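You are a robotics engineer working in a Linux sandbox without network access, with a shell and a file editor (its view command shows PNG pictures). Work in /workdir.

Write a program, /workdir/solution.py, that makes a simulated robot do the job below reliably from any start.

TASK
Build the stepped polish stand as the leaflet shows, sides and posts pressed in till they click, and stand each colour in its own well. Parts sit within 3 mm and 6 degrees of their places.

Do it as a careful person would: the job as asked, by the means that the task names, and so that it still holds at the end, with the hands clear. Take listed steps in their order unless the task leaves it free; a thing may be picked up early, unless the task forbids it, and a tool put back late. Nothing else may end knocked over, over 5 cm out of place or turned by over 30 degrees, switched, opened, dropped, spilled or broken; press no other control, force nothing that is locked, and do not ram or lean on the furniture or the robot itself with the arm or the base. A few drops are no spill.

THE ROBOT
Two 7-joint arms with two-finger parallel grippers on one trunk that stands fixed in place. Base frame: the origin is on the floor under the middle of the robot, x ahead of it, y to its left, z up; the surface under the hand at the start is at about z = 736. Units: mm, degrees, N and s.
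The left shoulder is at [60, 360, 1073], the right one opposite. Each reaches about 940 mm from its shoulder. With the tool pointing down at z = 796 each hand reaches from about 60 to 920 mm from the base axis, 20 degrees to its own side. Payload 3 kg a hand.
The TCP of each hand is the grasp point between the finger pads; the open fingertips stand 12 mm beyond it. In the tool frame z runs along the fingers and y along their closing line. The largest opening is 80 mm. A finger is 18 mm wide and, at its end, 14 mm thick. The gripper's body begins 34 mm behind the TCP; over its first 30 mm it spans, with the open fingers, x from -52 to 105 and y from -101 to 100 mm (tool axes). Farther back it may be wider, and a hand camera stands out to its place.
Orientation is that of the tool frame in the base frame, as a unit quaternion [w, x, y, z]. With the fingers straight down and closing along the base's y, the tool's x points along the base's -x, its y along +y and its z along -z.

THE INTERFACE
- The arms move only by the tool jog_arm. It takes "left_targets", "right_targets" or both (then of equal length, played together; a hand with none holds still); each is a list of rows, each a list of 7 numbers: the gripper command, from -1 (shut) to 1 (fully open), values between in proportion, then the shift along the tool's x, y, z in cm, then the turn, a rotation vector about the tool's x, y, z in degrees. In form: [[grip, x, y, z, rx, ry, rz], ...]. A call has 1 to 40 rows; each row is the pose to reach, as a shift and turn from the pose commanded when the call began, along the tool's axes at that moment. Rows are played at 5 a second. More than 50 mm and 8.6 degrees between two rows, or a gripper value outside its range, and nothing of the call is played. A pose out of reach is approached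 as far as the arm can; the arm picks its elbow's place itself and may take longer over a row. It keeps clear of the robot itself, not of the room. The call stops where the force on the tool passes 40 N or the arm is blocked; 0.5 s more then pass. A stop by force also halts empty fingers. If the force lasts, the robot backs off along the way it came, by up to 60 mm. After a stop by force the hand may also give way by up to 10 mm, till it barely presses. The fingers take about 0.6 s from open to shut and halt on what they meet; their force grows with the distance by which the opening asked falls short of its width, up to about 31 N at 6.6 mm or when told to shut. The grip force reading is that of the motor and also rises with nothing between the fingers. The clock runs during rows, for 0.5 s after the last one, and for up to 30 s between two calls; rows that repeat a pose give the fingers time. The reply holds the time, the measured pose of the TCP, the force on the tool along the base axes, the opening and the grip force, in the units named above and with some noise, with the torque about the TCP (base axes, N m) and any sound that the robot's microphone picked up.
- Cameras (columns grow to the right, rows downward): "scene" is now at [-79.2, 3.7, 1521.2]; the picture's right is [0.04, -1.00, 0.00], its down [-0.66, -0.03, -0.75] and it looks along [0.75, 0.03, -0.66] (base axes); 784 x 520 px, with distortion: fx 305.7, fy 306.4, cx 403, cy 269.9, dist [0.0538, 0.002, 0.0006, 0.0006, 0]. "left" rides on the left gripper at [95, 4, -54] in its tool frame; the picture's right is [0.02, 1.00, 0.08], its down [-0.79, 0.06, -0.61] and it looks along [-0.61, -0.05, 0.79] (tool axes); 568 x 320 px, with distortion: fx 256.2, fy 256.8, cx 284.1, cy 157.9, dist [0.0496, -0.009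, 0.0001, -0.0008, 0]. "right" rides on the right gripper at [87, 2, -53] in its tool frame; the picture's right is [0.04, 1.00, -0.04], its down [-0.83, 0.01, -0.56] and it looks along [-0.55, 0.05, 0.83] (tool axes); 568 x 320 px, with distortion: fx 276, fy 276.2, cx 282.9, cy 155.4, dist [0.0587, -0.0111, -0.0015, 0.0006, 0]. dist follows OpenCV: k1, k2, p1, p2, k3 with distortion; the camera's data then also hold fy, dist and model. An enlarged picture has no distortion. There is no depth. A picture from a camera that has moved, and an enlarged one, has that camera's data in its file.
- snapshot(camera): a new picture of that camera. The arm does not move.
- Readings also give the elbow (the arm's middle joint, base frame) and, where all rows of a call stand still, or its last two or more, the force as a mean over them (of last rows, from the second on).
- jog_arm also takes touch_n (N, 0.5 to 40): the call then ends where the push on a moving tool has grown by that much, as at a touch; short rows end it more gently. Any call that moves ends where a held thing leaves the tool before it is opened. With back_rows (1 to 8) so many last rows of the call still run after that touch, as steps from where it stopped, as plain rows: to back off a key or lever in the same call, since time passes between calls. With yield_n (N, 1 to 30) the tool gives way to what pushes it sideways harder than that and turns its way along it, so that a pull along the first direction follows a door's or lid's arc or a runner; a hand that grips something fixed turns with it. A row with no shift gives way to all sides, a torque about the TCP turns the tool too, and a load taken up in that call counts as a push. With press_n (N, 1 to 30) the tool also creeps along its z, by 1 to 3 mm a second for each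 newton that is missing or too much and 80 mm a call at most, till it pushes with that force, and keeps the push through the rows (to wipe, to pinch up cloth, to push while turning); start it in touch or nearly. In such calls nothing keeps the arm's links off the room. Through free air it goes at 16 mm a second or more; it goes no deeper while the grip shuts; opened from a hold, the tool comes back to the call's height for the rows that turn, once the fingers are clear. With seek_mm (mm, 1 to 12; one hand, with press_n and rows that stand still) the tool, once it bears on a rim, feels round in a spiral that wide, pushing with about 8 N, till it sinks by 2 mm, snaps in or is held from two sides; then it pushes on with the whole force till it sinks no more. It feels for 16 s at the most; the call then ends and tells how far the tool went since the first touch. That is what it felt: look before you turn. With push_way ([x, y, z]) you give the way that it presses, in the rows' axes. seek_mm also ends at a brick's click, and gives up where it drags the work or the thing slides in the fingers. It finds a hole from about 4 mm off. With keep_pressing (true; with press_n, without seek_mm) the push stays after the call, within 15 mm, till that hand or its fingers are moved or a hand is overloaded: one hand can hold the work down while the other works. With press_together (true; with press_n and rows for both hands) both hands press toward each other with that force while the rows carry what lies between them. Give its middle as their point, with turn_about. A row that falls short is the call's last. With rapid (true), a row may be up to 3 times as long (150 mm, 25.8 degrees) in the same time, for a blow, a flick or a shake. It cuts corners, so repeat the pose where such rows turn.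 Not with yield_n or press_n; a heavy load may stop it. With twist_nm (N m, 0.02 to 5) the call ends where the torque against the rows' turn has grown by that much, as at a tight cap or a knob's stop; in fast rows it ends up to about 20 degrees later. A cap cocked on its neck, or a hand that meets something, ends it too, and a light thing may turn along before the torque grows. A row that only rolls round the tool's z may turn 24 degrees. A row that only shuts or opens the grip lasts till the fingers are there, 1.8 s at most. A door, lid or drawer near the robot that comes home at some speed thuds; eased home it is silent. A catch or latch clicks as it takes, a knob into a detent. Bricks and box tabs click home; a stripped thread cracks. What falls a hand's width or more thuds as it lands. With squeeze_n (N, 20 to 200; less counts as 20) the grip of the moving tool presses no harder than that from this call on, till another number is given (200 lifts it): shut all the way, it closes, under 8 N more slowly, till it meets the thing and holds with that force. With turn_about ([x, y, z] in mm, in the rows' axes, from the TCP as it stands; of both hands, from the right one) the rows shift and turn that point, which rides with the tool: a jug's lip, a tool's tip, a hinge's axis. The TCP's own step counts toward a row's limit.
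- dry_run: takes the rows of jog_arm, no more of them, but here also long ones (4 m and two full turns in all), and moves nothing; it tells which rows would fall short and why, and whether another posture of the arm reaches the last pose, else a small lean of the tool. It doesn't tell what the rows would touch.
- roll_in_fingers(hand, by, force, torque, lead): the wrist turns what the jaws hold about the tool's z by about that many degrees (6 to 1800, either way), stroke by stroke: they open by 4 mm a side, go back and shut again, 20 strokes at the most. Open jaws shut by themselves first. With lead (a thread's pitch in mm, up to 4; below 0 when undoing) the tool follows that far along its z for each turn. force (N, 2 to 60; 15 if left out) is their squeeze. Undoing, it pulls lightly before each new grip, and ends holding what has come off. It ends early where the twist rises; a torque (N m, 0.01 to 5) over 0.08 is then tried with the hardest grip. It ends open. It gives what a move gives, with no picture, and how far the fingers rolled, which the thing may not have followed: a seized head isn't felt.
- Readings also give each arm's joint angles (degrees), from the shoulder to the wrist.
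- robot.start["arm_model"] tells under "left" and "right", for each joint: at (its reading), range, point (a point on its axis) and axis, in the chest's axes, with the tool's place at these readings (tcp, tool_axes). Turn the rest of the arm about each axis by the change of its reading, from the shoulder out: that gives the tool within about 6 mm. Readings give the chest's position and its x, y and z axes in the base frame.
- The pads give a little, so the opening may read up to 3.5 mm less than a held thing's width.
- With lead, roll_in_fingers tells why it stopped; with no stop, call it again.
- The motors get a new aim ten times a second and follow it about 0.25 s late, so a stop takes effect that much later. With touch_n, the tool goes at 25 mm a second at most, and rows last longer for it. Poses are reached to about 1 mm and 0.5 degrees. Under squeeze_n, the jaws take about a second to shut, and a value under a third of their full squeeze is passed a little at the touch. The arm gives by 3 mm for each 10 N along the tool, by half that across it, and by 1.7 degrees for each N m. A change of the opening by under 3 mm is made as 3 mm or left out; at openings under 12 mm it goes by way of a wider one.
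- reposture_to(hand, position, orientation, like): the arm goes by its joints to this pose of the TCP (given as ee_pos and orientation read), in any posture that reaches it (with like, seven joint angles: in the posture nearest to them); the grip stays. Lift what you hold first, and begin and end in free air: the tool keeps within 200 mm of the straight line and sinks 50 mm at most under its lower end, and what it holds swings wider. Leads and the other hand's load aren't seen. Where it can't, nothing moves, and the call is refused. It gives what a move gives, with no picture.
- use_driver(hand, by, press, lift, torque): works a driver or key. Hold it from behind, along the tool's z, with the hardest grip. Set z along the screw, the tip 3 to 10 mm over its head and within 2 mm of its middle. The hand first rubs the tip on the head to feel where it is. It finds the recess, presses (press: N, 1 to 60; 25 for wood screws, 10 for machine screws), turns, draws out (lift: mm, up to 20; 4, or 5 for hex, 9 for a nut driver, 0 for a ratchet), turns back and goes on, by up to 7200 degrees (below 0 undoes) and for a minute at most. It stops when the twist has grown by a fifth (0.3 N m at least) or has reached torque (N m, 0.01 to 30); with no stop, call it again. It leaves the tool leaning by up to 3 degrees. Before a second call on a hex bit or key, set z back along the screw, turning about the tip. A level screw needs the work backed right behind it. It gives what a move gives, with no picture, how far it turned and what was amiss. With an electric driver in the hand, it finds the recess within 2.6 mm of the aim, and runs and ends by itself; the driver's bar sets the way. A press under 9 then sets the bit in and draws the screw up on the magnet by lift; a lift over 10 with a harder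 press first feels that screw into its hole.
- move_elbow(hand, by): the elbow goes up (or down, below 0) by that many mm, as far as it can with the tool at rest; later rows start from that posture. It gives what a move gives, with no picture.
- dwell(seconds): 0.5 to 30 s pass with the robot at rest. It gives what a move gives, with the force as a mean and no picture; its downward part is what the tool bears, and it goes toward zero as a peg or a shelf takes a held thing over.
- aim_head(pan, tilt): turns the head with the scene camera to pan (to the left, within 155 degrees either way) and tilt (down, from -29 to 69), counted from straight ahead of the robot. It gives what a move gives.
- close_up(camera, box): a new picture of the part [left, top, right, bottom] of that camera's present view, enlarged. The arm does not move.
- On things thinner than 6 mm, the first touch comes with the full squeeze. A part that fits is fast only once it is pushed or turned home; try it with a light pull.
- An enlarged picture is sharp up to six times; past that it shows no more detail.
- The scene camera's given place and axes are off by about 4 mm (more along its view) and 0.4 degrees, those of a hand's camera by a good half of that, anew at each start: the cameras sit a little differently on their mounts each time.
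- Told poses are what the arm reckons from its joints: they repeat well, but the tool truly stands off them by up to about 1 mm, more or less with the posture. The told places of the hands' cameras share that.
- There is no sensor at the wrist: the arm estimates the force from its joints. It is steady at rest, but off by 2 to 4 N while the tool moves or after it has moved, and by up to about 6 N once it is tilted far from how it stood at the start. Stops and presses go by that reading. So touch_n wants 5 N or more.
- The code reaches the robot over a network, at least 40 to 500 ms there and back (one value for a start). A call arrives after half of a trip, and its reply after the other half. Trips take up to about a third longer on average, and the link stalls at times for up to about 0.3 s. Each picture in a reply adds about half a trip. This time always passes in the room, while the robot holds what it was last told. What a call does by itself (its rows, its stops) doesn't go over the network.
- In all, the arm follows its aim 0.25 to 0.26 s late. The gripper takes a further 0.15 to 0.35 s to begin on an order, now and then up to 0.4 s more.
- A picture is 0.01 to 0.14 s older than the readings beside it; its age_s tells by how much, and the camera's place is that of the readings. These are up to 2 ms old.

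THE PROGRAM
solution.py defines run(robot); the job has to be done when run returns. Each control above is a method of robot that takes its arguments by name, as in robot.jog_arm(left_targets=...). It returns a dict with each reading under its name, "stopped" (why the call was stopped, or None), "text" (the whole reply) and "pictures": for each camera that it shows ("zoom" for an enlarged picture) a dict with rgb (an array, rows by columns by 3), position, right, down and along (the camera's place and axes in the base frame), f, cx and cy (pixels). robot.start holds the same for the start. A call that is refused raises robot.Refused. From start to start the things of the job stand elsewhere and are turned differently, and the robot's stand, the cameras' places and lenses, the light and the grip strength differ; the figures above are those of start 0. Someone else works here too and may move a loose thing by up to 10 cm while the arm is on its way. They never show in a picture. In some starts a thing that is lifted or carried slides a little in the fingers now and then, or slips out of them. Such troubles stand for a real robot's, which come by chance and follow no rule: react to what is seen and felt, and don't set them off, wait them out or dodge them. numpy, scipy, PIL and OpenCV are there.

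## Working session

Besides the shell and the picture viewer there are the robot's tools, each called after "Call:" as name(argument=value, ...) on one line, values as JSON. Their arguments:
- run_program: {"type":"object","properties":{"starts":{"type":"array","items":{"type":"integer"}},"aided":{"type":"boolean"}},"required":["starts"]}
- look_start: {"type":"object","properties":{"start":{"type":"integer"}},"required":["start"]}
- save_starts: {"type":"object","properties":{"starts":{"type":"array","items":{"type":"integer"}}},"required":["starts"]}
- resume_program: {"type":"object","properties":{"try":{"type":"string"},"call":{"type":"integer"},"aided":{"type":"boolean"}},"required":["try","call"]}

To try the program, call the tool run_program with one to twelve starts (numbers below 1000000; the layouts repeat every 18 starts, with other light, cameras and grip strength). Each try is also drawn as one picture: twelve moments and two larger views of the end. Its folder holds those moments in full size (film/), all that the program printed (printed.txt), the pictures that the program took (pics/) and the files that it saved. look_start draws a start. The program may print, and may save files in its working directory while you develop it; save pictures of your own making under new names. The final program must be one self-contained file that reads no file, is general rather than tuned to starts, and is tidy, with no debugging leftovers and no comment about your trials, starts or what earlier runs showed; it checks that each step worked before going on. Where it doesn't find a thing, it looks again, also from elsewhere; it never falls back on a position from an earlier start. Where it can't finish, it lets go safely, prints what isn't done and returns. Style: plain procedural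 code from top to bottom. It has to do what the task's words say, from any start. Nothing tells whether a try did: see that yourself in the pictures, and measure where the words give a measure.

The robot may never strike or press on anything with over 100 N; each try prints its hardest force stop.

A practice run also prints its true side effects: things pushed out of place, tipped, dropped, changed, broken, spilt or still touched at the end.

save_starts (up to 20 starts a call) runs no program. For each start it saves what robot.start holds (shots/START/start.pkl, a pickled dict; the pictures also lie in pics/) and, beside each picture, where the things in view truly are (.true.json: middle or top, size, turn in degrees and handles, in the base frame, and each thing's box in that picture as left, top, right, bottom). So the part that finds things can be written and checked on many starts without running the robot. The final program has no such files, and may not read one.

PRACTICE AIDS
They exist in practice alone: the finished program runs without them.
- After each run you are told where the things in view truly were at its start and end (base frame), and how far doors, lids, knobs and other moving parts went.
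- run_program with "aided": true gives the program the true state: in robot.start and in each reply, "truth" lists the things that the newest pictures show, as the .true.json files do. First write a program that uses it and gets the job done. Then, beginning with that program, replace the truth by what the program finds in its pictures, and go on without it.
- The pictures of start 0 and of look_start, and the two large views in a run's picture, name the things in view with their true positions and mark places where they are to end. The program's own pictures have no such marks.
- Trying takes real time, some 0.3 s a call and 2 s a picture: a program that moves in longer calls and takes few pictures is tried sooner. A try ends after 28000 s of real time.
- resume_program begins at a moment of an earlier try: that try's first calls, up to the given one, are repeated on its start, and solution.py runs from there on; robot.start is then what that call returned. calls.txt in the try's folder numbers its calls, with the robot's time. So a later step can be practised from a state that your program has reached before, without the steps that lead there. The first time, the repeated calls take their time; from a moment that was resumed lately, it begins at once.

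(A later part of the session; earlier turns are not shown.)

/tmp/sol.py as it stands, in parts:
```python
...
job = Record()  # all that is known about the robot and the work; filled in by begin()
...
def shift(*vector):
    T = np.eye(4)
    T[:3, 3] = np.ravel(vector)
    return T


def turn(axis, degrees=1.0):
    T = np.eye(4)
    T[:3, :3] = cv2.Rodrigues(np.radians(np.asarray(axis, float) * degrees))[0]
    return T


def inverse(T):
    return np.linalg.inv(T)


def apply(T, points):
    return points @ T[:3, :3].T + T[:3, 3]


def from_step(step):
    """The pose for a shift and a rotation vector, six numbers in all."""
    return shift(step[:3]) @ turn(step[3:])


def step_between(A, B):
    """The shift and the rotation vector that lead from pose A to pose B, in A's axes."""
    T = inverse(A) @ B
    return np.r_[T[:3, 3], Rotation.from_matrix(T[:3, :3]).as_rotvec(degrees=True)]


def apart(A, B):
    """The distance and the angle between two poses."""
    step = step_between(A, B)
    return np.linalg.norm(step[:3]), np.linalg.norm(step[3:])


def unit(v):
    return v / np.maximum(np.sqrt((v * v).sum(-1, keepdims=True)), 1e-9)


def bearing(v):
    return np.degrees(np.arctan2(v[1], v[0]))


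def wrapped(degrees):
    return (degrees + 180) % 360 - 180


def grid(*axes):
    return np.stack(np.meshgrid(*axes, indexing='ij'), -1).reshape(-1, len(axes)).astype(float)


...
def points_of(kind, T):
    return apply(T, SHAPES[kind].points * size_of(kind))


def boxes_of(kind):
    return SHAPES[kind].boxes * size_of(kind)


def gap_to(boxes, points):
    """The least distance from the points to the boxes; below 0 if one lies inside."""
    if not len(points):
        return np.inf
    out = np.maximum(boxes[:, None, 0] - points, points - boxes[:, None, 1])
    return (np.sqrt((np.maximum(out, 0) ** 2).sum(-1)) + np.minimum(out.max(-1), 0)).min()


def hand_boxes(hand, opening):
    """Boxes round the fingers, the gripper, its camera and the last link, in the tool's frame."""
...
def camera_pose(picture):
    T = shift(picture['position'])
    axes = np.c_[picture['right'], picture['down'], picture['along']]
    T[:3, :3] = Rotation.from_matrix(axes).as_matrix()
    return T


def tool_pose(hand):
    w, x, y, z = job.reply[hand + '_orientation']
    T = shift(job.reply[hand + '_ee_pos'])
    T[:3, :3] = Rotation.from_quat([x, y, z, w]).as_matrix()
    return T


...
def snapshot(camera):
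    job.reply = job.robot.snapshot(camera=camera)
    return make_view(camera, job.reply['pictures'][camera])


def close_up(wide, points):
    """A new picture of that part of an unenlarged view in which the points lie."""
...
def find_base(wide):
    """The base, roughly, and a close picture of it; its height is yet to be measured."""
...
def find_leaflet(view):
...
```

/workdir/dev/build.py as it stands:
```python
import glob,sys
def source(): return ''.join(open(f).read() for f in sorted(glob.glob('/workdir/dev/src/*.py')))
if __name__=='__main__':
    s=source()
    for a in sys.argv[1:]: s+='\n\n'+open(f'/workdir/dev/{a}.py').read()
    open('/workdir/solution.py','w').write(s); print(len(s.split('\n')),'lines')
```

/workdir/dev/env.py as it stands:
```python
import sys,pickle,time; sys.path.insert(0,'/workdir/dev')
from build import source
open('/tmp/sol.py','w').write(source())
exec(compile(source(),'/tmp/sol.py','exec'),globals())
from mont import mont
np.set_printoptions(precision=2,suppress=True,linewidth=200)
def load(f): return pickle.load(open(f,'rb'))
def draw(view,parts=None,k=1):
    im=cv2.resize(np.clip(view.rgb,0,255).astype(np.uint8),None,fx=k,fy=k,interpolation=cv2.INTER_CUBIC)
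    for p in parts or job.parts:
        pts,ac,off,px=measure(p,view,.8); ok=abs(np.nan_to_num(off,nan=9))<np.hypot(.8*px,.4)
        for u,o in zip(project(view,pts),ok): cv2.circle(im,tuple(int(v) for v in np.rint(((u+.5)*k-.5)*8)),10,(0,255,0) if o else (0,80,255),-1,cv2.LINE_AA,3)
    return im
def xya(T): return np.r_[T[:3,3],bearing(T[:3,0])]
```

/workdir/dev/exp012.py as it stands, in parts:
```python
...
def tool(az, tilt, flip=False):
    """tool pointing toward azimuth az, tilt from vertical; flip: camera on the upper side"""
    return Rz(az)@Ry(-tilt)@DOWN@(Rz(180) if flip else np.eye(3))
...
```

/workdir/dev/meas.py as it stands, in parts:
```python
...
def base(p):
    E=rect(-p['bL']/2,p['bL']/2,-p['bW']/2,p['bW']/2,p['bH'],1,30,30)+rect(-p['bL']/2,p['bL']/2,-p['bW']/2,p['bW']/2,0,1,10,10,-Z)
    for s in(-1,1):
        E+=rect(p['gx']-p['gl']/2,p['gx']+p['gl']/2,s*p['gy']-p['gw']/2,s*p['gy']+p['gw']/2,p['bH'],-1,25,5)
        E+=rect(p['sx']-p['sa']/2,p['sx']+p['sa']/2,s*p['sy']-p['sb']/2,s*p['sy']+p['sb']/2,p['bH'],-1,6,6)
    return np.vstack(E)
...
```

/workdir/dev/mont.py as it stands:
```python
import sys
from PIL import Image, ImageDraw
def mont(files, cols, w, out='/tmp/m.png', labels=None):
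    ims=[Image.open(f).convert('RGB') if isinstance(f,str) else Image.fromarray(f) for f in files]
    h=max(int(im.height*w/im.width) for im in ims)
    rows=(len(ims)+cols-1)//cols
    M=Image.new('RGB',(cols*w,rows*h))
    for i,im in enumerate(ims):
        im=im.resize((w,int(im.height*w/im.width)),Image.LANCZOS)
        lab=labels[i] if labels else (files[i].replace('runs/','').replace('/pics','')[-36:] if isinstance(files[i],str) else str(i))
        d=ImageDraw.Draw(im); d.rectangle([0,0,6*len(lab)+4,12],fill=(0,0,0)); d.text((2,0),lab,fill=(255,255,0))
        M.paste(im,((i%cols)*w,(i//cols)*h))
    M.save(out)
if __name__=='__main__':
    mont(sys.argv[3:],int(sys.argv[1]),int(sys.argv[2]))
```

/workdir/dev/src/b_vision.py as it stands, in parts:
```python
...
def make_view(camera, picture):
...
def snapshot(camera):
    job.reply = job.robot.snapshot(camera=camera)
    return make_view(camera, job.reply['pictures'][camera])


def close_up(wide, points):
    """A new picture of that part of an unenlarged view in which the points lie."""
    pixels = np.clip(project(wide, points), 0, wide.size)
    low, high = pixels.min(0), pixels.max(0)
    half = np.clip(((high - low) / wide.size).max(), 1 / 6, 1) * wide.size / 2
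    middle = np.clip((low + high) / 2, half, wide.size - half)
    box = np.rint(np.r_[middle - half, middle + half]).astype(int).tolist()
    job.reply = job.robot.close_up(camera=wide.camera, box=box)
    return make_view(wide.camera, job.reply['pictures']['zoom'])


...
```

View /tmp/m.png

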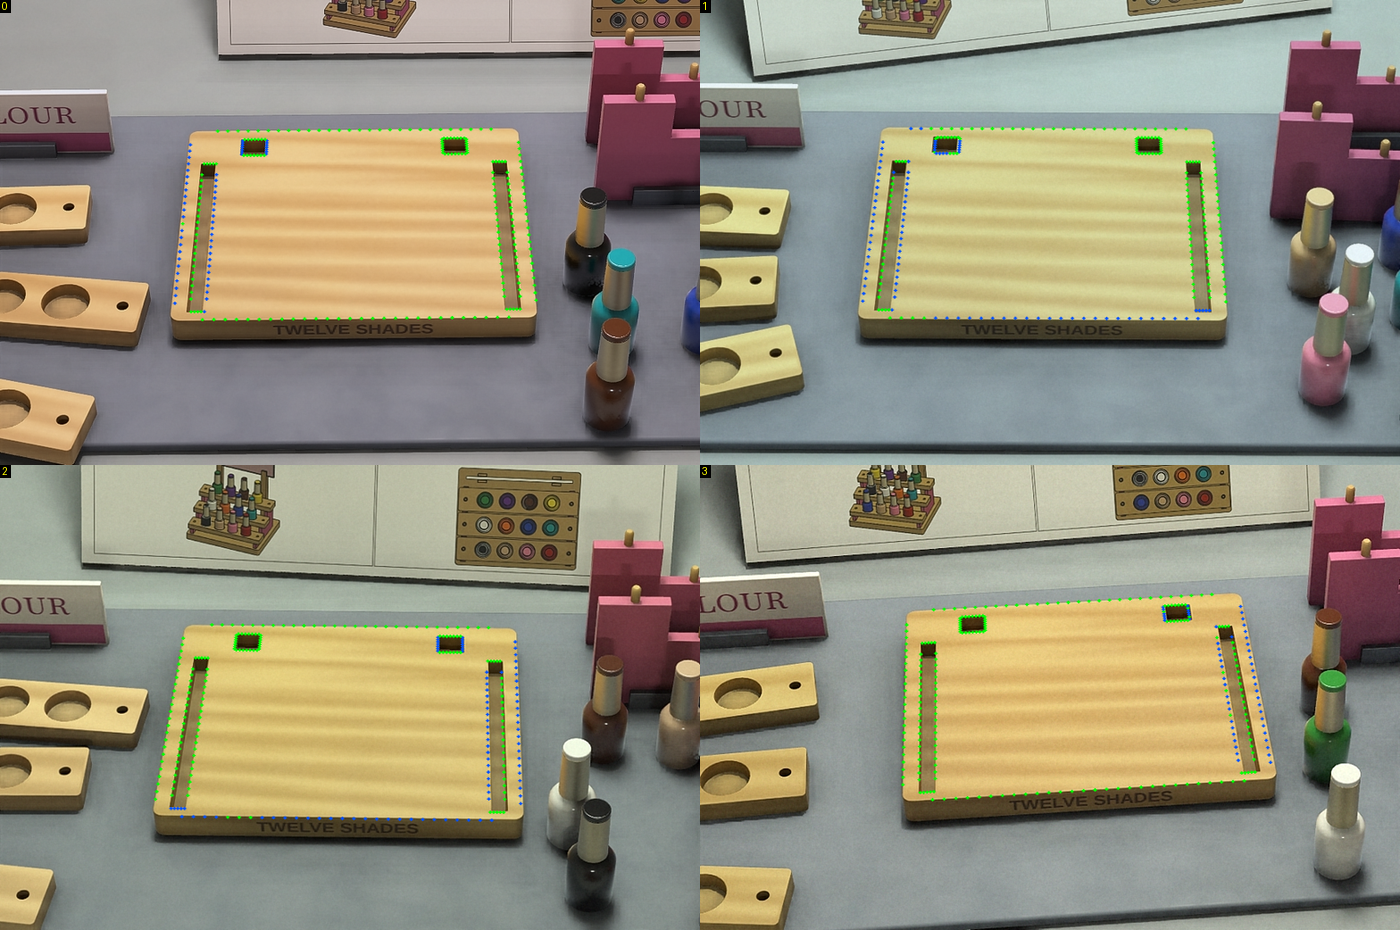

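```bash
cd /workdir/dev && cat > src/c_motion.py <<'E'


# ---------------------------------------------------------------- the arms: reach and room

SHOULDER = {'left': np.array([60.0, 360, 1073]), 'right': np.array([60.0, -360, 1073])}
OWN_SIDE = {'left': 1, 'right': -1}
DOWN = turn(Y, 180)
AMPLE = 25  # more room than this is not looked for


class Setback(Exception):
    """A step did not go as planned; it may be tried again."""


def wrist_of(hand, T):
    """Where the last link ends, and where the wrist is when it points at the shoulder."""
    link = T[:3, 3] - 207 * T[:3, 2]
    inward = SHOULDER[hand] - link
    return link, link + 88 * unit(inward - (inward @ T[:3, 2]) * T[:3, 2])


def spare_reach(hand, T):
    return 719 - np.linalg.norm(wrist_of(hand, T)[1] - SHOULDER[hand])


def drawn_in(hand, T, by=0.0):
    """The pose, brought nearer to the shoulder by so much, and further if out of reach."""
    inward = unit((SHOULDER[hand] - T[:3, 3]) * (1, 1, 0))
    T = shift(by * inward) @ T
    return shift(1.1 * max(0, 10 - spare_reach(hand, T)) * inward) @ T


def attitude(hand, T):
    """The tool's lean from upright, as a rotation vector, and its roll against the arm."""
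    lean = unit(np.array([T[1, 2], -T[0, 2], 0])) * np.degrees(np.arccos(np.clip(-T[2, 2], -1, 1)))
    yaw = bearing(-(turn(-lean) @ T)[:3, 0])
    middle = -45 * OWN_SIDE[hand]  # of the last joint's range
    return lean, wrapped(yaw - bearing(T[:3, 3] - SHOULDER[hand]) - middle)


def from_attitude(hand, position, lean, roll):
    yaw = roll + bearing(position - SHOULDER[hand]) - 45 * OWN_SIDE[hand]
    return shift(position) @ turn(lean) @ turn(Z, yaw) @ DOWN


def obstacles(*left_out):
    return np.vstack([points_of(p.kind, p.T) for p in job.parts
                      if not any(p is q for q in left_out)])


def room_for(boxes, T, cloud):
    """The distance from boxes at that pose to the cloud's points and to the mat."""
    local = (cloud - T[:3, 3]) @ T[:3, :3]
    near = ((local > boxes[:, 0].min(0) - AMPLE) & (local < boxes[:, 1].max(0) + AMPLE)).all(1)
    lowest = T[2, 3] + (boxes * T[2, :3]).min(1).sum(1).min()
    return min(AMPLE, gap_to(boxes, local[near]), lowest - job.floor)


def clearance(hand, T, opening, cloud, load=None):
    """The room round the hand, the wrist and the load, which is a kind and its pose in the tool."""
    boxes = hand_boxes(hand, opening)
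    boxes[6:] += [[-3], [3]]
    link, wrist = wrist_of(hand, T)
    sideways, forearm = np.cross(T[:3, 2], unit(wrist - link)), unit(SHOULDER[hand] - wrist)
    balls = np.array([link, link - 50 * T[:3, 2]] + [wrist + a * sideways + b * forearm
                                                     for a in (-65, 0, 65) for b in (0, 90)])
    squares = (cloud * cloud).sum(1) - 2 * balls @ cloud.T + (balls * balls).sum(1)[:, None]
    room = min(room_for(boxes, T, cloud),
               min(np.sqrt(abs(squares.min())), balls[:, 2].min() - job.floor) - 62)
    return min(room, room_for(boxes_of(load[0]), T @ load[1], cloud)) if load else room


def between(A, B, distance, angle):
    """Poses on the straight way from A to B, at most so far apart; A itself is left out."""
    step = step_between(A, B)
    length, bend = apart(A, B)
    count = int(np.ceil(max(length / distance, bend / angle, 0.1)))
    return [A @ from_step(step * k / count) for k in range(1, count + 1)]


def swing(hand, A, B):
    """Poses from A to B that roll the way that the last joint allows."""
    (lean0, roll0), (lean1, roll1) = attitude(hand, A), attitude(hand, B)
    shares = np.linspace(0, 1, int(abs(roll1 - roll0) / 45) + 3)[1:]
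    return [from_attitude(hand, A[:3, 3] + k * (B[:3, 3] - A[:3, 3]), lean0 + k * (lean1 - lean0),
                          roll0 + k * (roll1 - roll0)) for k in shares]


def route(hand, A, B, opening, cloud, load=None):
    """A clear way from A to B, up, in, across, out and down, as a list of legs; or None."""
    ends = [(T[:3, 3], clearance(hand, T, opening, cloud, load) - 1.5) for T in (A, B)]
    low = min(A[2, 3], B[2, 3])
    options = itertools.product((0, 35, 70, 110, 150, 200, 260), (0, 70, 160), (0, 70, 160))
    options = sorted(options, key=lambda o: 2 * o[0] + o[1] + o[2])
    for wanted, (rise, back_a, back_b) in itertools.product((18, 7), options):
        a, b = (shift(0, 0, max(0, low + rise - T[2, 3])) @ T for T in (A, B))
        inner_a, inner_b = drawn_in(hand, a, back_a), drawn_in(hand, b, back_b)
        legs = [[drawn_in(hand, a)], [inner_a], swing(hand, inner_a, inner_b),
                [drawn_in(hand, b)], [B]]
        corners = [A] + [T for leg in legs for T in leg]
        poses = (T for P, Q in zip(corners, corners[1:]) for T in between(P, Q, 12, 5))
        if all(clearance(hand, T, opening, cloud, load)
               >= min(wanted, *(room + 0.06 * max(0, np.linalg.norm(T[:3, 3] - at) - 60)
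                                for at, room in ends))
               and spare_reach(hand, T) > 2 for T in poses):
            return [leg for before, leg in zip([[A]] + legs, legs)
                    if len(leg) > 1 or apart(before[-1], leg[0])[0] > 0.01]
    return None


# ---------------------------------------------------------------- the arms: moving

def rows_for(hand, poses, opening):
    steps = [step_between(job.aim[hand], T) for T in poses]
    return [[min(opening / 40 - 1, 1), *(s[:3] / 10).tolist(), *s[3:].tolist()] for s in steps]


def in_reach(hand, poses):
    try:
        reply = job.robot.dry_run(**{hand + '_targets': rows_for(hand, poses, job.opening[hand])})
    except job.robot.Refused:
        return False
    return 'fall short' not in reply['text']


def play(hand, poses, opening=None, **options):
    """Run the hand through poses that lie a row apart. Gives the text of the last reply."""
    if opening is not None:
        job.opening[hand] = float(opening)
    for first in range(0, len(poses), 40):
        batch = poses[first:first + 40]
        rows = rows_for(hand, batch, job.opening[hand])
        job.reply = job.robot.jog_arm(**{hand + '_targets': rows}, **options)
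        job.aim[hand] = batch[-1]
        if job.reply['stopped'] or 'out of reach' in job.reply['text']:
            job.aim[hand] = tool_pose(hand)
            raise Setback(job.reply['stopped'] or 'the %s arm fell short' % hand)
    return job.reply['text']


def move(hand, goal, pace=12, opening=None, **options):
    """Go straight to a pose, by so many mm a row."""
    return play(hand, between(job.aim[hand], goal, pace, min(pace * 2, 8)), opening, **options)


def set_fingers(hand, opening):
    play(hand, [job.aim[hand]], opening)
    return job.reply[hand + '_finger_gap']


def follow(hand, legs, opening=None):
    poses = [job.aim[hand]]
    for leg in legs:
        for T in leg:
            poses += between(poses[-1], T, 32, 8)
        poses.append(poses[-1])  # a pause, so that the corner is not cut
    play(hand, poses[1:], opening)
    distance, angle = apart(job.aim[hand], tool_pose(hand))
    if distance > 6 or angle > 3:
        raise Setback('the %s hand did not arrive' % hand)


def travel(hand, goal, opening=None):
    """Take the hand, with what it holds, to a pose in free air."""
    held = job.held if job.held and job.held.hand == hand else None
    width = job.reply[hand + '_finger_gap'] if opening is None else opening
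    legs = route(hand, job.aim[hand], goal, width, obstacles(held and held.part),
                 held and (held.part.kind, held.hold))
    if legs is None:
        raise Setback('there is no clear way for the %s hand' % hand)
    follow(hand, legs, opening)


def park(hand):
    """Take the hand out of the other one's way and out of the head camera's view."""
    side = OWN_SIDE[hand]
    goal = turn(Z, side * max(side * job.pan, 0)) @ shift(330, 560 * side, 1080) @ DOWN
    if apart(job.aim[hand], goal)[0] > 5:
        travel(hand, goal)


def viewpoint(hand, point, roll, height):
    """A pose, that high over a point, from which the hand's camera looks at it."""
    outward = unit((point - SHOULDER[hand]) * (1, 1, 0))
    T = from_attitude(hand, point + height * Z, 18 * np.cross(outward, Z), roll)
    camera = T @ job.mount[hand]
    aimed_at = camera[:3, 3] + camera[:3, 2] * (point[2] - camera[2, 3]) / camera[2, 2]
    return drawn_in(hand, drawn_in(hand, shift(point - aimed_at) @ T), 15)
E
cat > src/d_survey.py <<'E'


# ---------------------------------------------------------------- getting to know the work

KIT = {'bottle': 12, 'side': 2, 'post': 2, 'ledge': 3, 'sign': 1}


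def begin(robot):
    vars(job).clear()
    job.robot, job.reply, job.pan = robot, robot.start, robot.start['head pan, tilt'][0]
    job.correction = {camera: np.eye(4) for camera in ('scene',) + HANDS}
    job.aim = {hand: tool_pose(hand) for hand in HANDS}
    job.opening = {hand: 80.0 for hand in HANDS}
    job.mount = {hand: inverse(tool_pose(hand)) @ camera_pose(robot.start['pictures'][hand])
                 for hand in HANDS}
    job.parts, job.held, job.base, job.scale = [], None, None, 1.0
    job.floor = 940  # nothing on the table is taller; it becomes the mat once the parts are known


def get_bearings():
    """Find the base and the leaflet, and calibrate the three cameras on the base."""
    for hand in HANDS:
        park(hand)
    job.wide = snapshot('scene')
    job.base, close = find_base(job.wide)
    job.parts = [job.base]
    page = close_up(job.wide, apply(job.base.T, np.array([(130, -370, 0), (130, 370, 0), (420, 0, 280)])))
    job.leaflet = find_leaflet(page)
    job.parts.append(job.leaflet)
    views = [close]
    for hand in HANDS:
        for roll in (-75, 15, 115):
            travel(hand, viewpoint(hand, job.base.T[:3, 3], -roll * OWN_SIDE[hand], 240))
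            views.append(snapshot(hand))
        park(hand)
    return views, page


def run(robot):
    begin(robot)
    views, page = get_bearings()
    for y in (-270, 270):
        close_up(job.wide, apply(job.base.T, grid((-190, 150), (y - 170, y + 170), (0, 150))))
E
python3 - <<'E'
s=open('src/c_motion.py').read()
s=s.replace("""    return np.vstack([points_of(p.kind, p.T) for p in job.parts
                      if not any(p is q for q in left_out)])""","""    \"\"\"Points on all known parts but those given.\"\"\"
    parts = [p for p in job.parts if not any(p is q for q in left_out)]
    return np.vstack([np.zeros((1, 3))] + [points_of(p.kind, p.T) for p in parts])""")
open('src/c_motion.py','w').write(s)
E
cat > debug.py <<'E'
import pickle, time as _time, traceback
np.set_printoptions(precision=2, suppress=True, linewidth=200)
_LOG = []; _SNAP = {}
class _Spy:
    def __init__(s, robot): s._r = robot; s.start = robot.start; s.Refused = robot.Refused; s._keep('start', {}, robot.start)
    def _keep(s, name, kw, r):
        r = dict(r); r['pictures'] = {c: {k: v for k, v in p.items() if k != 'rgb'} for c, p in r.get('pictures', {}).items()}
        _LOG.append((name, kw, r))
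    def __getattr__(s, name):
        def call(**kw):
            if name in ('snapshot', 'close_up'): _snap()
            r = getattr(s._r, name)(**kw); s._keep(name, kw, r); return r
        return call
def _snap():
    _SNAP[len(_LOG)] = pickle.dumps({k: (Record(**dict(vars(v), rgb=None, image=None, edge_distance=None)) if k == 'wide' else v) for k, v in vars(job).items() if k not in ('robot', 'reply')})
def note(*a): print('[%d %.0fs]' % (len(_LOG) - 1, job.reply['time_s']), *[np.round(x, 2) if isinstance(x, (float, np.ndarray, np.floating)) else x for x in a])
_run = run
def run(robot):
    t = _time.process_time()
    try: _run(_Spy(robot))
    except Exception: print(traceback.format_exc()); raise
    finally:
        pickle.dump((_LOG, _SNAP), open('log.pkl', 'wb')); print('cpu', round(_time.process_time() - t)); print(' ' * 3000)
E
python3 build.py debug
```

```text
886 lines
```

Call:
run_program(starts=[0,8,6])

```text
start 0: the program crashed; ended at 8 s after 3 calls; force stops 0; side effects: none; picture: runs/013_start0/film.png
truly, at the start (base frame, mm): header sign middle [829.0, 291.0, 768.0], turned 92.0 degrees; bottle ledge middle [613.0, 293.0, 750.0], turned 83.0 degrees; black tester bottle middle [692.0, -127.0, 779.0], turned 102.0 degrees; beige tester bottle middle [729.0, -305.0, 779.0], turned -9.0 degrees; pink tester bottle middle [607.0, -124.0, 779.0], turned -77.0 degrees; red tester bottle middle [729.0, -114.0, 779.0], turned 50.0 degrees; bottle ledge middle [692.0, 281.0, 750.0], turned 90.0 degrees; teal tester bottle middle [671.0, -259.0, 779.0], turned -120.0 degrees; yellow tester bottle middle [676.0, -311.0, 779.0], turned -32.0 degrees; blue tester bottle middle [638.0, -289.0, 779.0], turned 62.0 degrees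; purple tester bottle middle [733.0, -254.0, 779.0], turned 60.0 degrees; bottle ledge middle [768.0, 280.0, 750.0], turned 97.0 degrees; green tester bottle middle [723.0, -176.0, 779.0], turned 109.0 degrees; white tester bottle middle [634.0, -240.0, 779.0], turned -39.0 degrees; brown tester bottle middle [676.0, -172.0, 779.0], turned -115.0 degrees; orange tester bottle middle [638.0, -194.0, 779.0], turned 77.0 degrees
truly, at the end (base frame, mm): header sign middle [829.0, 291.0, 768.0], turned 92.0 degrees; bottle ledge middle [613.0, 293.0, 750.0], turned 83.0 degrees; black tester bottle middle [692.0, -127.0, 779.0], turned 102.0 degrees; beige tester bottle middle [729.0, -305.0, 779.0], turned -9.0 degrees; pink tester bottle middle [607.0, -124.0, 779.0], turned -77.0 degrees; red tester bottle middle [729.0, -114.0, 779.0], turned 50.0 degrees; bottle ledge middle [692.0, 281.0, 750.0], turned 90.0 degrees; teal tester bottle middle [671.0, -259.0, 779.0], turned -120.0 degrees; yellow tester bottle middle [676.0, -311.0, 779.0], turned -32.0 degrees; blue tester bottle middle [638.0, -289.0, 779.0], turned 62.0 degrees; purple tester bottle middle [733.0, -254.0, 779.0], turned 60.0 degrees; bottle ledge middle [768.0, 280.0, 750.0], turned 97.0 degrees; green tester bottle middle [723.0, -176.0, 779.0], turned 109.0 degrees; white tester bottle middle [634.0, -240.0, 779.0], turned -39.0 degrees; brown tester bottle middle [676.0, -172.0, 779.0], turned -115.0 degrees; orange tester bottle middle [638.0, -194.0, 779.0], turned 77.0 degrees
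                                                                                                                                                                                                                                                                                                                                                                                                                                                                                                                                                                                                                                                                                                                                                                                                                                                                                                                                                                                                                                                                                                                                                                                                                                                                                                                                                                                                                                                                                                                                                        
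Traceback (most recent call last):
  File "solution.py", line 882, in run
    try: _run(_Spy(robot))
         ~~~~^^^^^^^^^^^^^
  File "solution.py", line 858, in run
    views, page = get_bearings()
                  ~~~~~~~~~~~~^^
  File "solution.py", line 841, in get_bearings
    job.wide = snapshot('scene')
               ~~~~~~~~^^^^^^^^^
  File "solution.py", line 311, in snapshot
    return make_view(camera, job.reply['pictures'][camera])
  File "solution.py", line 277, in make_view
    hands = [(tool_pose(h), hand_boxes(h, job.reply[h + '_finger_gap'])) for h in HANDS]
              ~~~~~~~~~^^^
  File "solution.py", line 269, in tool_pose
    w, x, y, z = job.reply[hand + '_orientation']
                 ~~~~~~~~~^^^^^^^^^^^^^^^^^^^^^^^
KeyError: 'left_orientation'

start 8: the program crashed; ended at 9 s after 3 calls; force stops 0; side effects: none; picture: runs/013_start8/film.png
truly, at the start (base frame, mm): header sign middle [585.0, 645.0, 768.0], turned 121.0 degrees; bottle ledge middle [417.0, 528.0, 749.0], turned -59.0 degrees; green tester bottle middle [708.0, 253.0, 778.0], turned 165.0 degrees; beige tester bottle middle [772.0, 149.0, 778.0], turned -25.0 degrees; pink tester bottle middle [786.0, 96.0, 778.0], turned 164.0 degrees; red tester bottle middle [658.0, 163.0, 778.0], turned 25.0 degrees; bottle ledge middle [473.0, 571.0, 749.0], turned 118.0 degrees; blue tester bottle middle [699.0, 45.0, 778.0], turned -51.0 degrees; teal tester bottle middle [602.0, 184.0, 778.0], turned -100.0 degrees; black tester bottle middle [662.0, 96.0, 778.0], turned -167.0 degrees; orange tester bottle middle [741.0, 39.0, 778.0], turned 62.0 degrees; bottle ledge middle [523.0, 620.0, 749.0], turned 127.0 degrees; purple tester bottle middle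 [623.0, 121.0, 778.0], turned 136.0 degrees; white tester bottle middle [702.0, 108.0, 778.0], turned 176.0 degrees; brown tester bottle middle [639.0, 210.0, 778.0], turned 153.0 degrees; yellow tester bottle middle [745.0, 193.0, 778.0], turned 162.0 degrees
truly, at the end (base frame, mm): header sign middle [585.0, 645.0, 768.0], turned 121.0 degrees; bottle ledge middle [417.0, 528.0, 749.0], turned -59.0 degrees; green tester bottle middle [708.0, 253.0, 778.0], turned 165.0 degrees; beige tester bottle middle [772.0, 149.0, 778.0], turned -25.0 degrees; pink tester bottle middle [786.0, 96.0, 778.0], turned 164.0 degrees; red tester bottle middle [658.0, 163.0, 778.0], turned 25.0 degrees; bottle ledge middle [473.0, 571.0, 749.0], turned 118.0 degrees; blue tester bottle middle [699.0, 45.0, 778.0], turned -51.0 degrees; teal tester bottle middle [602.0, 184.0, 778.0], turned -100.0 degrees; black tester bottle middle [662.0, 96.0, 778.0], turned -167.0 degrees; orange tester bottle middle [741.0, 39.0, 778.0], turned 62.0 degrees; bottle ledge middle [523.0, 620.0, 749.0], turned 127.0 degrees; purple tester bottle middle [623.0, 121.0, 778.0], turned 136.0 degrees; white tester bottle middle [702.0, 108.0, 778.0], turned 176.0 degrees; brown tester bottle middle [639.0, 210.0, 778.0], turned 153.0 degrees; yellow tester bottle middle [745.0, 193.0, 778.0], turned 162.0 degrees
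                                                                                                                                                                                                                                                                                                                                                                                                                                                                                                                                                                                                                                                                                                                                                                                                                                                                                                                                                                                                                                                                                                                                                                                                                                                                                                                                                                                                                                                                                                                                                        
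Traceback (most recent call last):
  File "solution.py", line 882, in run
    try: _run(_Spy(robot))
         ~~~~^^^^^^^^^^^^^
  File "solution.py", line 858, in run
    views, page = get_bearings()
                  ~~~~~~~~~~~~^^
  File "solution.py", line 841, in get_bearings
    job.wide = snapshot('scene')
               ~~~~~~~~^^^^^^^^^
  File "solution.py", line 311, in snapshot
    return make_view(camera, job.reply['pictures'][camera])
  File "solution.py", line 277, in make_view
    hands = [(tool_pose(h), hand_boxes(h, job.reply[h + '_finger_gap'])) for h in HANDS]
              ~~~~~~~~~^^^
  File "solution.py", line 269, in tool_pose
    w, x, y, z = job.reply[hand + '_orientation']
                 ~~~~~~~~~^^^^^^^^^^^^^^^^^^^^^^^
KeyError: 'left_orientation'

start 6: the program crashed; ended at 8 s after 3 calls; force stops 0; side effects: none; picture: runs/013_start6/film.png
truly, at the start (base frame, mm): header sign middle [885.0, 84.0, 766.0], turned 77.0 degrees; bottle ledge middle [665.0, 149.0, 747.0], turned -110.0 degrees; black tester bottle middle [576.0, -265.0, 777.0], turned 151.0 degrees; beige tester bottle middle [679.0, -353.0, 777.0], turned -138.0 degrees; pink tester bottle middle [602.0, -400.0, 777.0], turned 62.0 degrees; red tester bottle middle [539.0, -334.0, 777.0], turned -151.0 degrees; bottle ledge middle [751.0, 122.0, 747.0], turned 78.0 degrees; white tester bottle middle [625.0, -267.0, 777.0], turned -83.0 degrees; orange tester bottle middle [663.0, -400.0, 777.0], turned -93.0 degrees; blue tester bottle middle [610.0, -361.0, 777.0], turned -139.0 degrees; teal tester bottle middle [560.0, -384.0, 777.0], turned 59.0 degrees; bottle ledge middle [809.0, 80.0, 747.0], turned 72.0 degrees; green tester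 bottle middle [586.0, -484.0, 777.0], turned 141.0 degrees; purple tester bottle middle [518.0, -484.0, 777.0], turned 164.0 degrees; brown tester bottle middle [693.0, -307.0, 777.0], turned -48.0 degrees; yellow tester bottle middle [655.0, -482.0, 777.0], turned 91.0 degrees
truly, at the end (base frame, mm): header sign middle [885.0, 84.0, 766.0], turned 77.0 degrees; bottle ledge middle [665.0, 149.0, 747.0], turned -110.0 degrees; black tester bottle middle [576.0, -265.0, 777.0], turned 151.0 degrees; beige tester bottle middle [679.0, -353.0, 777.0], turned -138.0 degrees; pink tester bottle middle [602.0, -400.0, 777.0], turned 62.0 degrees; red tester bottle middle [539.0, -334.0, 777.0], turned -151.0 degrees; bottle ledge middle [751.0, 122.0, 747.0], turned 78.0 degrees; white tester bottle middle [625.0, -267.0, 777.0], turned -83.0 degrees; orange tester bottle middle [663.0, -400.0, 777.0], turned -93.0 degrees; blue tester bottle middle [610.0, -361.0, 777.0], turned -139.0 degrees; teal tester bottle middle [560.0, -384.0, 777.0], turned 59.0 degrees; bottle ledge middle [809.0, 80.0, 747.0], turned 72.0 degrees; green tester bottle middle [586.0, -484.0, 777.0], turned 141.0 degrees; purple tester bottle middle [518.0, -484.0, 777.0], turned 164.0 degrees; brown tester bottle middle [693.0, -307.0, 777.0], turned -48.0 degrees; yellow tester bottle middle [655.0, -482.0, 777.0], turned 91.0 degrees
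                                                                                                                                                                                                                                                                                                                                                                                                                                                                                                                                                                                                                                                                                                                                                                                                                                                                                                                                                                                                                                                                                                                                                                                                                                                                                                                                                                                                                                                                                                                                                        
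Traceback (most recent call last):
  File "solution.py", line 882, in run
    try: _run(_Spy(robot))
         ~~~~^^^^^^^^^^^^^
  File "solution.py", line 858, in run
    views, page = get_bearings()
                  ~~~~~~~~~~~~^^
  File "solution.py", line 841, in get_bearings
    job.wide = snapshot('scene')
               ~~~~~~~~^^^^^^^^^
  File "solution.py", line 311, in snapshot
    return make_view(camera, job.reply['pictures'][camera])
  File "solution.py", line 277, in make_view
    hands = [(tool_pose(h), hand_boxes(h, job.reply[h + '_finger_gap'])) for h in HANDS]
              ~~~~~~~~~^^^
  File "solution.py", line 269, in tool_pose
    w, x, y, z = job.reply[hand + '_orientation']
                 ~~~~~~~~~^^^^^^^^^^^^^^^^^^^^^^^
KeyError: 'left_orientation'
```

```bash
cd /workdir/dev && python3 - <<'E'
s=open('src/b_vision.py').read()
s=s.replace("""    job.reply = job.robot.snapshot(camera=camera)
    return make_view(camera, job.reply['pictures'][camera])""","""    return make_view(camera, job.robot.snapshot(camera=camera)['pictures'][camera])""")
s=s.replace("""    job.reply = job.robot.close_up(camera=wide.camera, box=box)
    return make_view(wide.camera, job.reply['pictures']['zoom'])""","""    reply = job.robot.close_up(camera=wide.camera, box=box)
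    return make_view(wide.camera, reply['pictures']['zoom'])""")
open('src/b_vision.py','w').write(s)
s=open('debug.py').read().replace("print(traceback.format_exc()); raise","print(traceback.format_exc())")
open('debug.py','w').write(s)
E
python3 build.py debug; cat > t3.py <<'E'
from env import *
def qof(T): x,y,z,w=Rotation.from_matrix(T[:3,:3]).as_quat(); return [w,x,y,z]
for n in (1,8):
    D=f'/workdir/runs/004_start{n}/'; st=load(f'/workdir/shots/{n}/start.pkl'); cur=dict(st)
    def jog(**k):
        h='left' if 'left_targets' in k else 'right'; r=np.array(k[h+'_targets'][-1]); T=job.aim[h]@from_step(np.r_[r[1:4]*10,r[4:]])
        cur[h+'_ee_pos']=T[:3,3]; cur[h+'_orientation']=qof(T); print(h,len(k[h+'_targets']),T[:3,3],attitude(h,T),spare_reach(h,T)); return dict(cur)
    Z_=iter(['z3','z0','z1','z2'])
    run(Record(start=st,jog_arm=jog,snapshot=lambda camera:{'pictures':{camera:load(D+'scene.pkl')}},close_up=lambda **k:{'pictures':{'zoom':load(D+next(Z_)+'.pkl')}}))
E
python3 t3.py
```

```text
885 lines
left 19 [ 330.  560. 1080.] (array([ 0., -0.,  0.]), np.float64(8.47114463301483)) 391.42870640083294
right 11 [ 272.75 -590.01 1080.  ] (array([-0., -0.,  0.]), np.float64(-3.4679043874288027)) 408.2555007962925
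left 22 [438.57 -15.44 985.  ] (array([-10.82, -14.39,   0.  ]), np.float64(82.81868366709875)) 324.3032889535164
left 13 [681.85  85.29 985.  ] (array([-10.82, -14.39,   0.  ]), np.float64(-28.109251158348172)) 178.91411642533956
left 22 [ 739.42 -126.29  985.  ] (array([-10.82, -14.39,   0.  ]), np.float64(-116.35048324229268)) 26.285688069919615
left 30 [ 330.  560. 1080.] (array([ 0., -0.,  0.]), np.float64(8.47114463301483)) 391.42870640083294
right 19 [ 490.12 -144.22  985.  ] (array([  5.93, -17.  ,   0.  ]), np.float64(-82.4238489677883)) 375.01711753115256
right 13 [ 603.08 -279.68  985.  ] (array([  5.93, -17.  ,   0.  ]), np.float64(25.805561013761803)) 308.2521167023855
right 21 [ 720.08 -159.2   985.  ] (array([  5.93, -17.  ,   0.  ]), np.float64(117.29822359162802)) 170.54716444114126
right 27 [ 272.75 -590.01 1080.  ] (array([ 0., -0.,  0.]), np.float64(-3.4679043874288027)) 408.2555007962924
left 16 [  54.51  647.71 1080.  ] (array([ 0., -0.,  0.]), np.float64(-20.393897290427617)) 426.2521804287939
right 22 [ 330. -560. 1080.] (array([ 0., -0.,  0.]), np.float64(-8.47114463301483)) 391.42870640083294
left 21 [415.06 286.63 985.  ] (array([  0.62, -17.99,   0.  ]), np.float64(88.63576367484927)) 487.0080711723583
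left 13 [446.43 483.18 985.  ] (array([  0.62, -17.99,   0.  ]), np.float64(-30.720207931854304)) 445.7526641182801
left 20 [633.03 425.29 985.  ] (array([  0.62, -17.99,   0.  ]), np.float64(-119.53980000987056)) 282.0095537266874
left 27 [  54.51  647.71 1080.  ] (array([ 0., -0.,  0.]), np.float64(-20.393897290427645)) 426.2521804287938
right 28 [409.99 243.32 985.  ] (array([ 14.25, -11.  ,   0.  ]), np.float64(-82.56585840277873)) 162.580577045989
right 13 [621.06 155.56 985.  ] (array([ 14.25, -11.  ,   0.  ]), np.float64(24.735911402341742)) 98.37224639066062
right 17 [594.49 270.11 985.  ] (array([ 14.25, -11.  ,   0.  ]), np.float64(117.62200610643777)) 35.429963566809306
right 32 [ 330. -560. 1080.] (array([-0., -0.,  0.]), np.float64(-8.471144633014802)) 391.42870640083294
```

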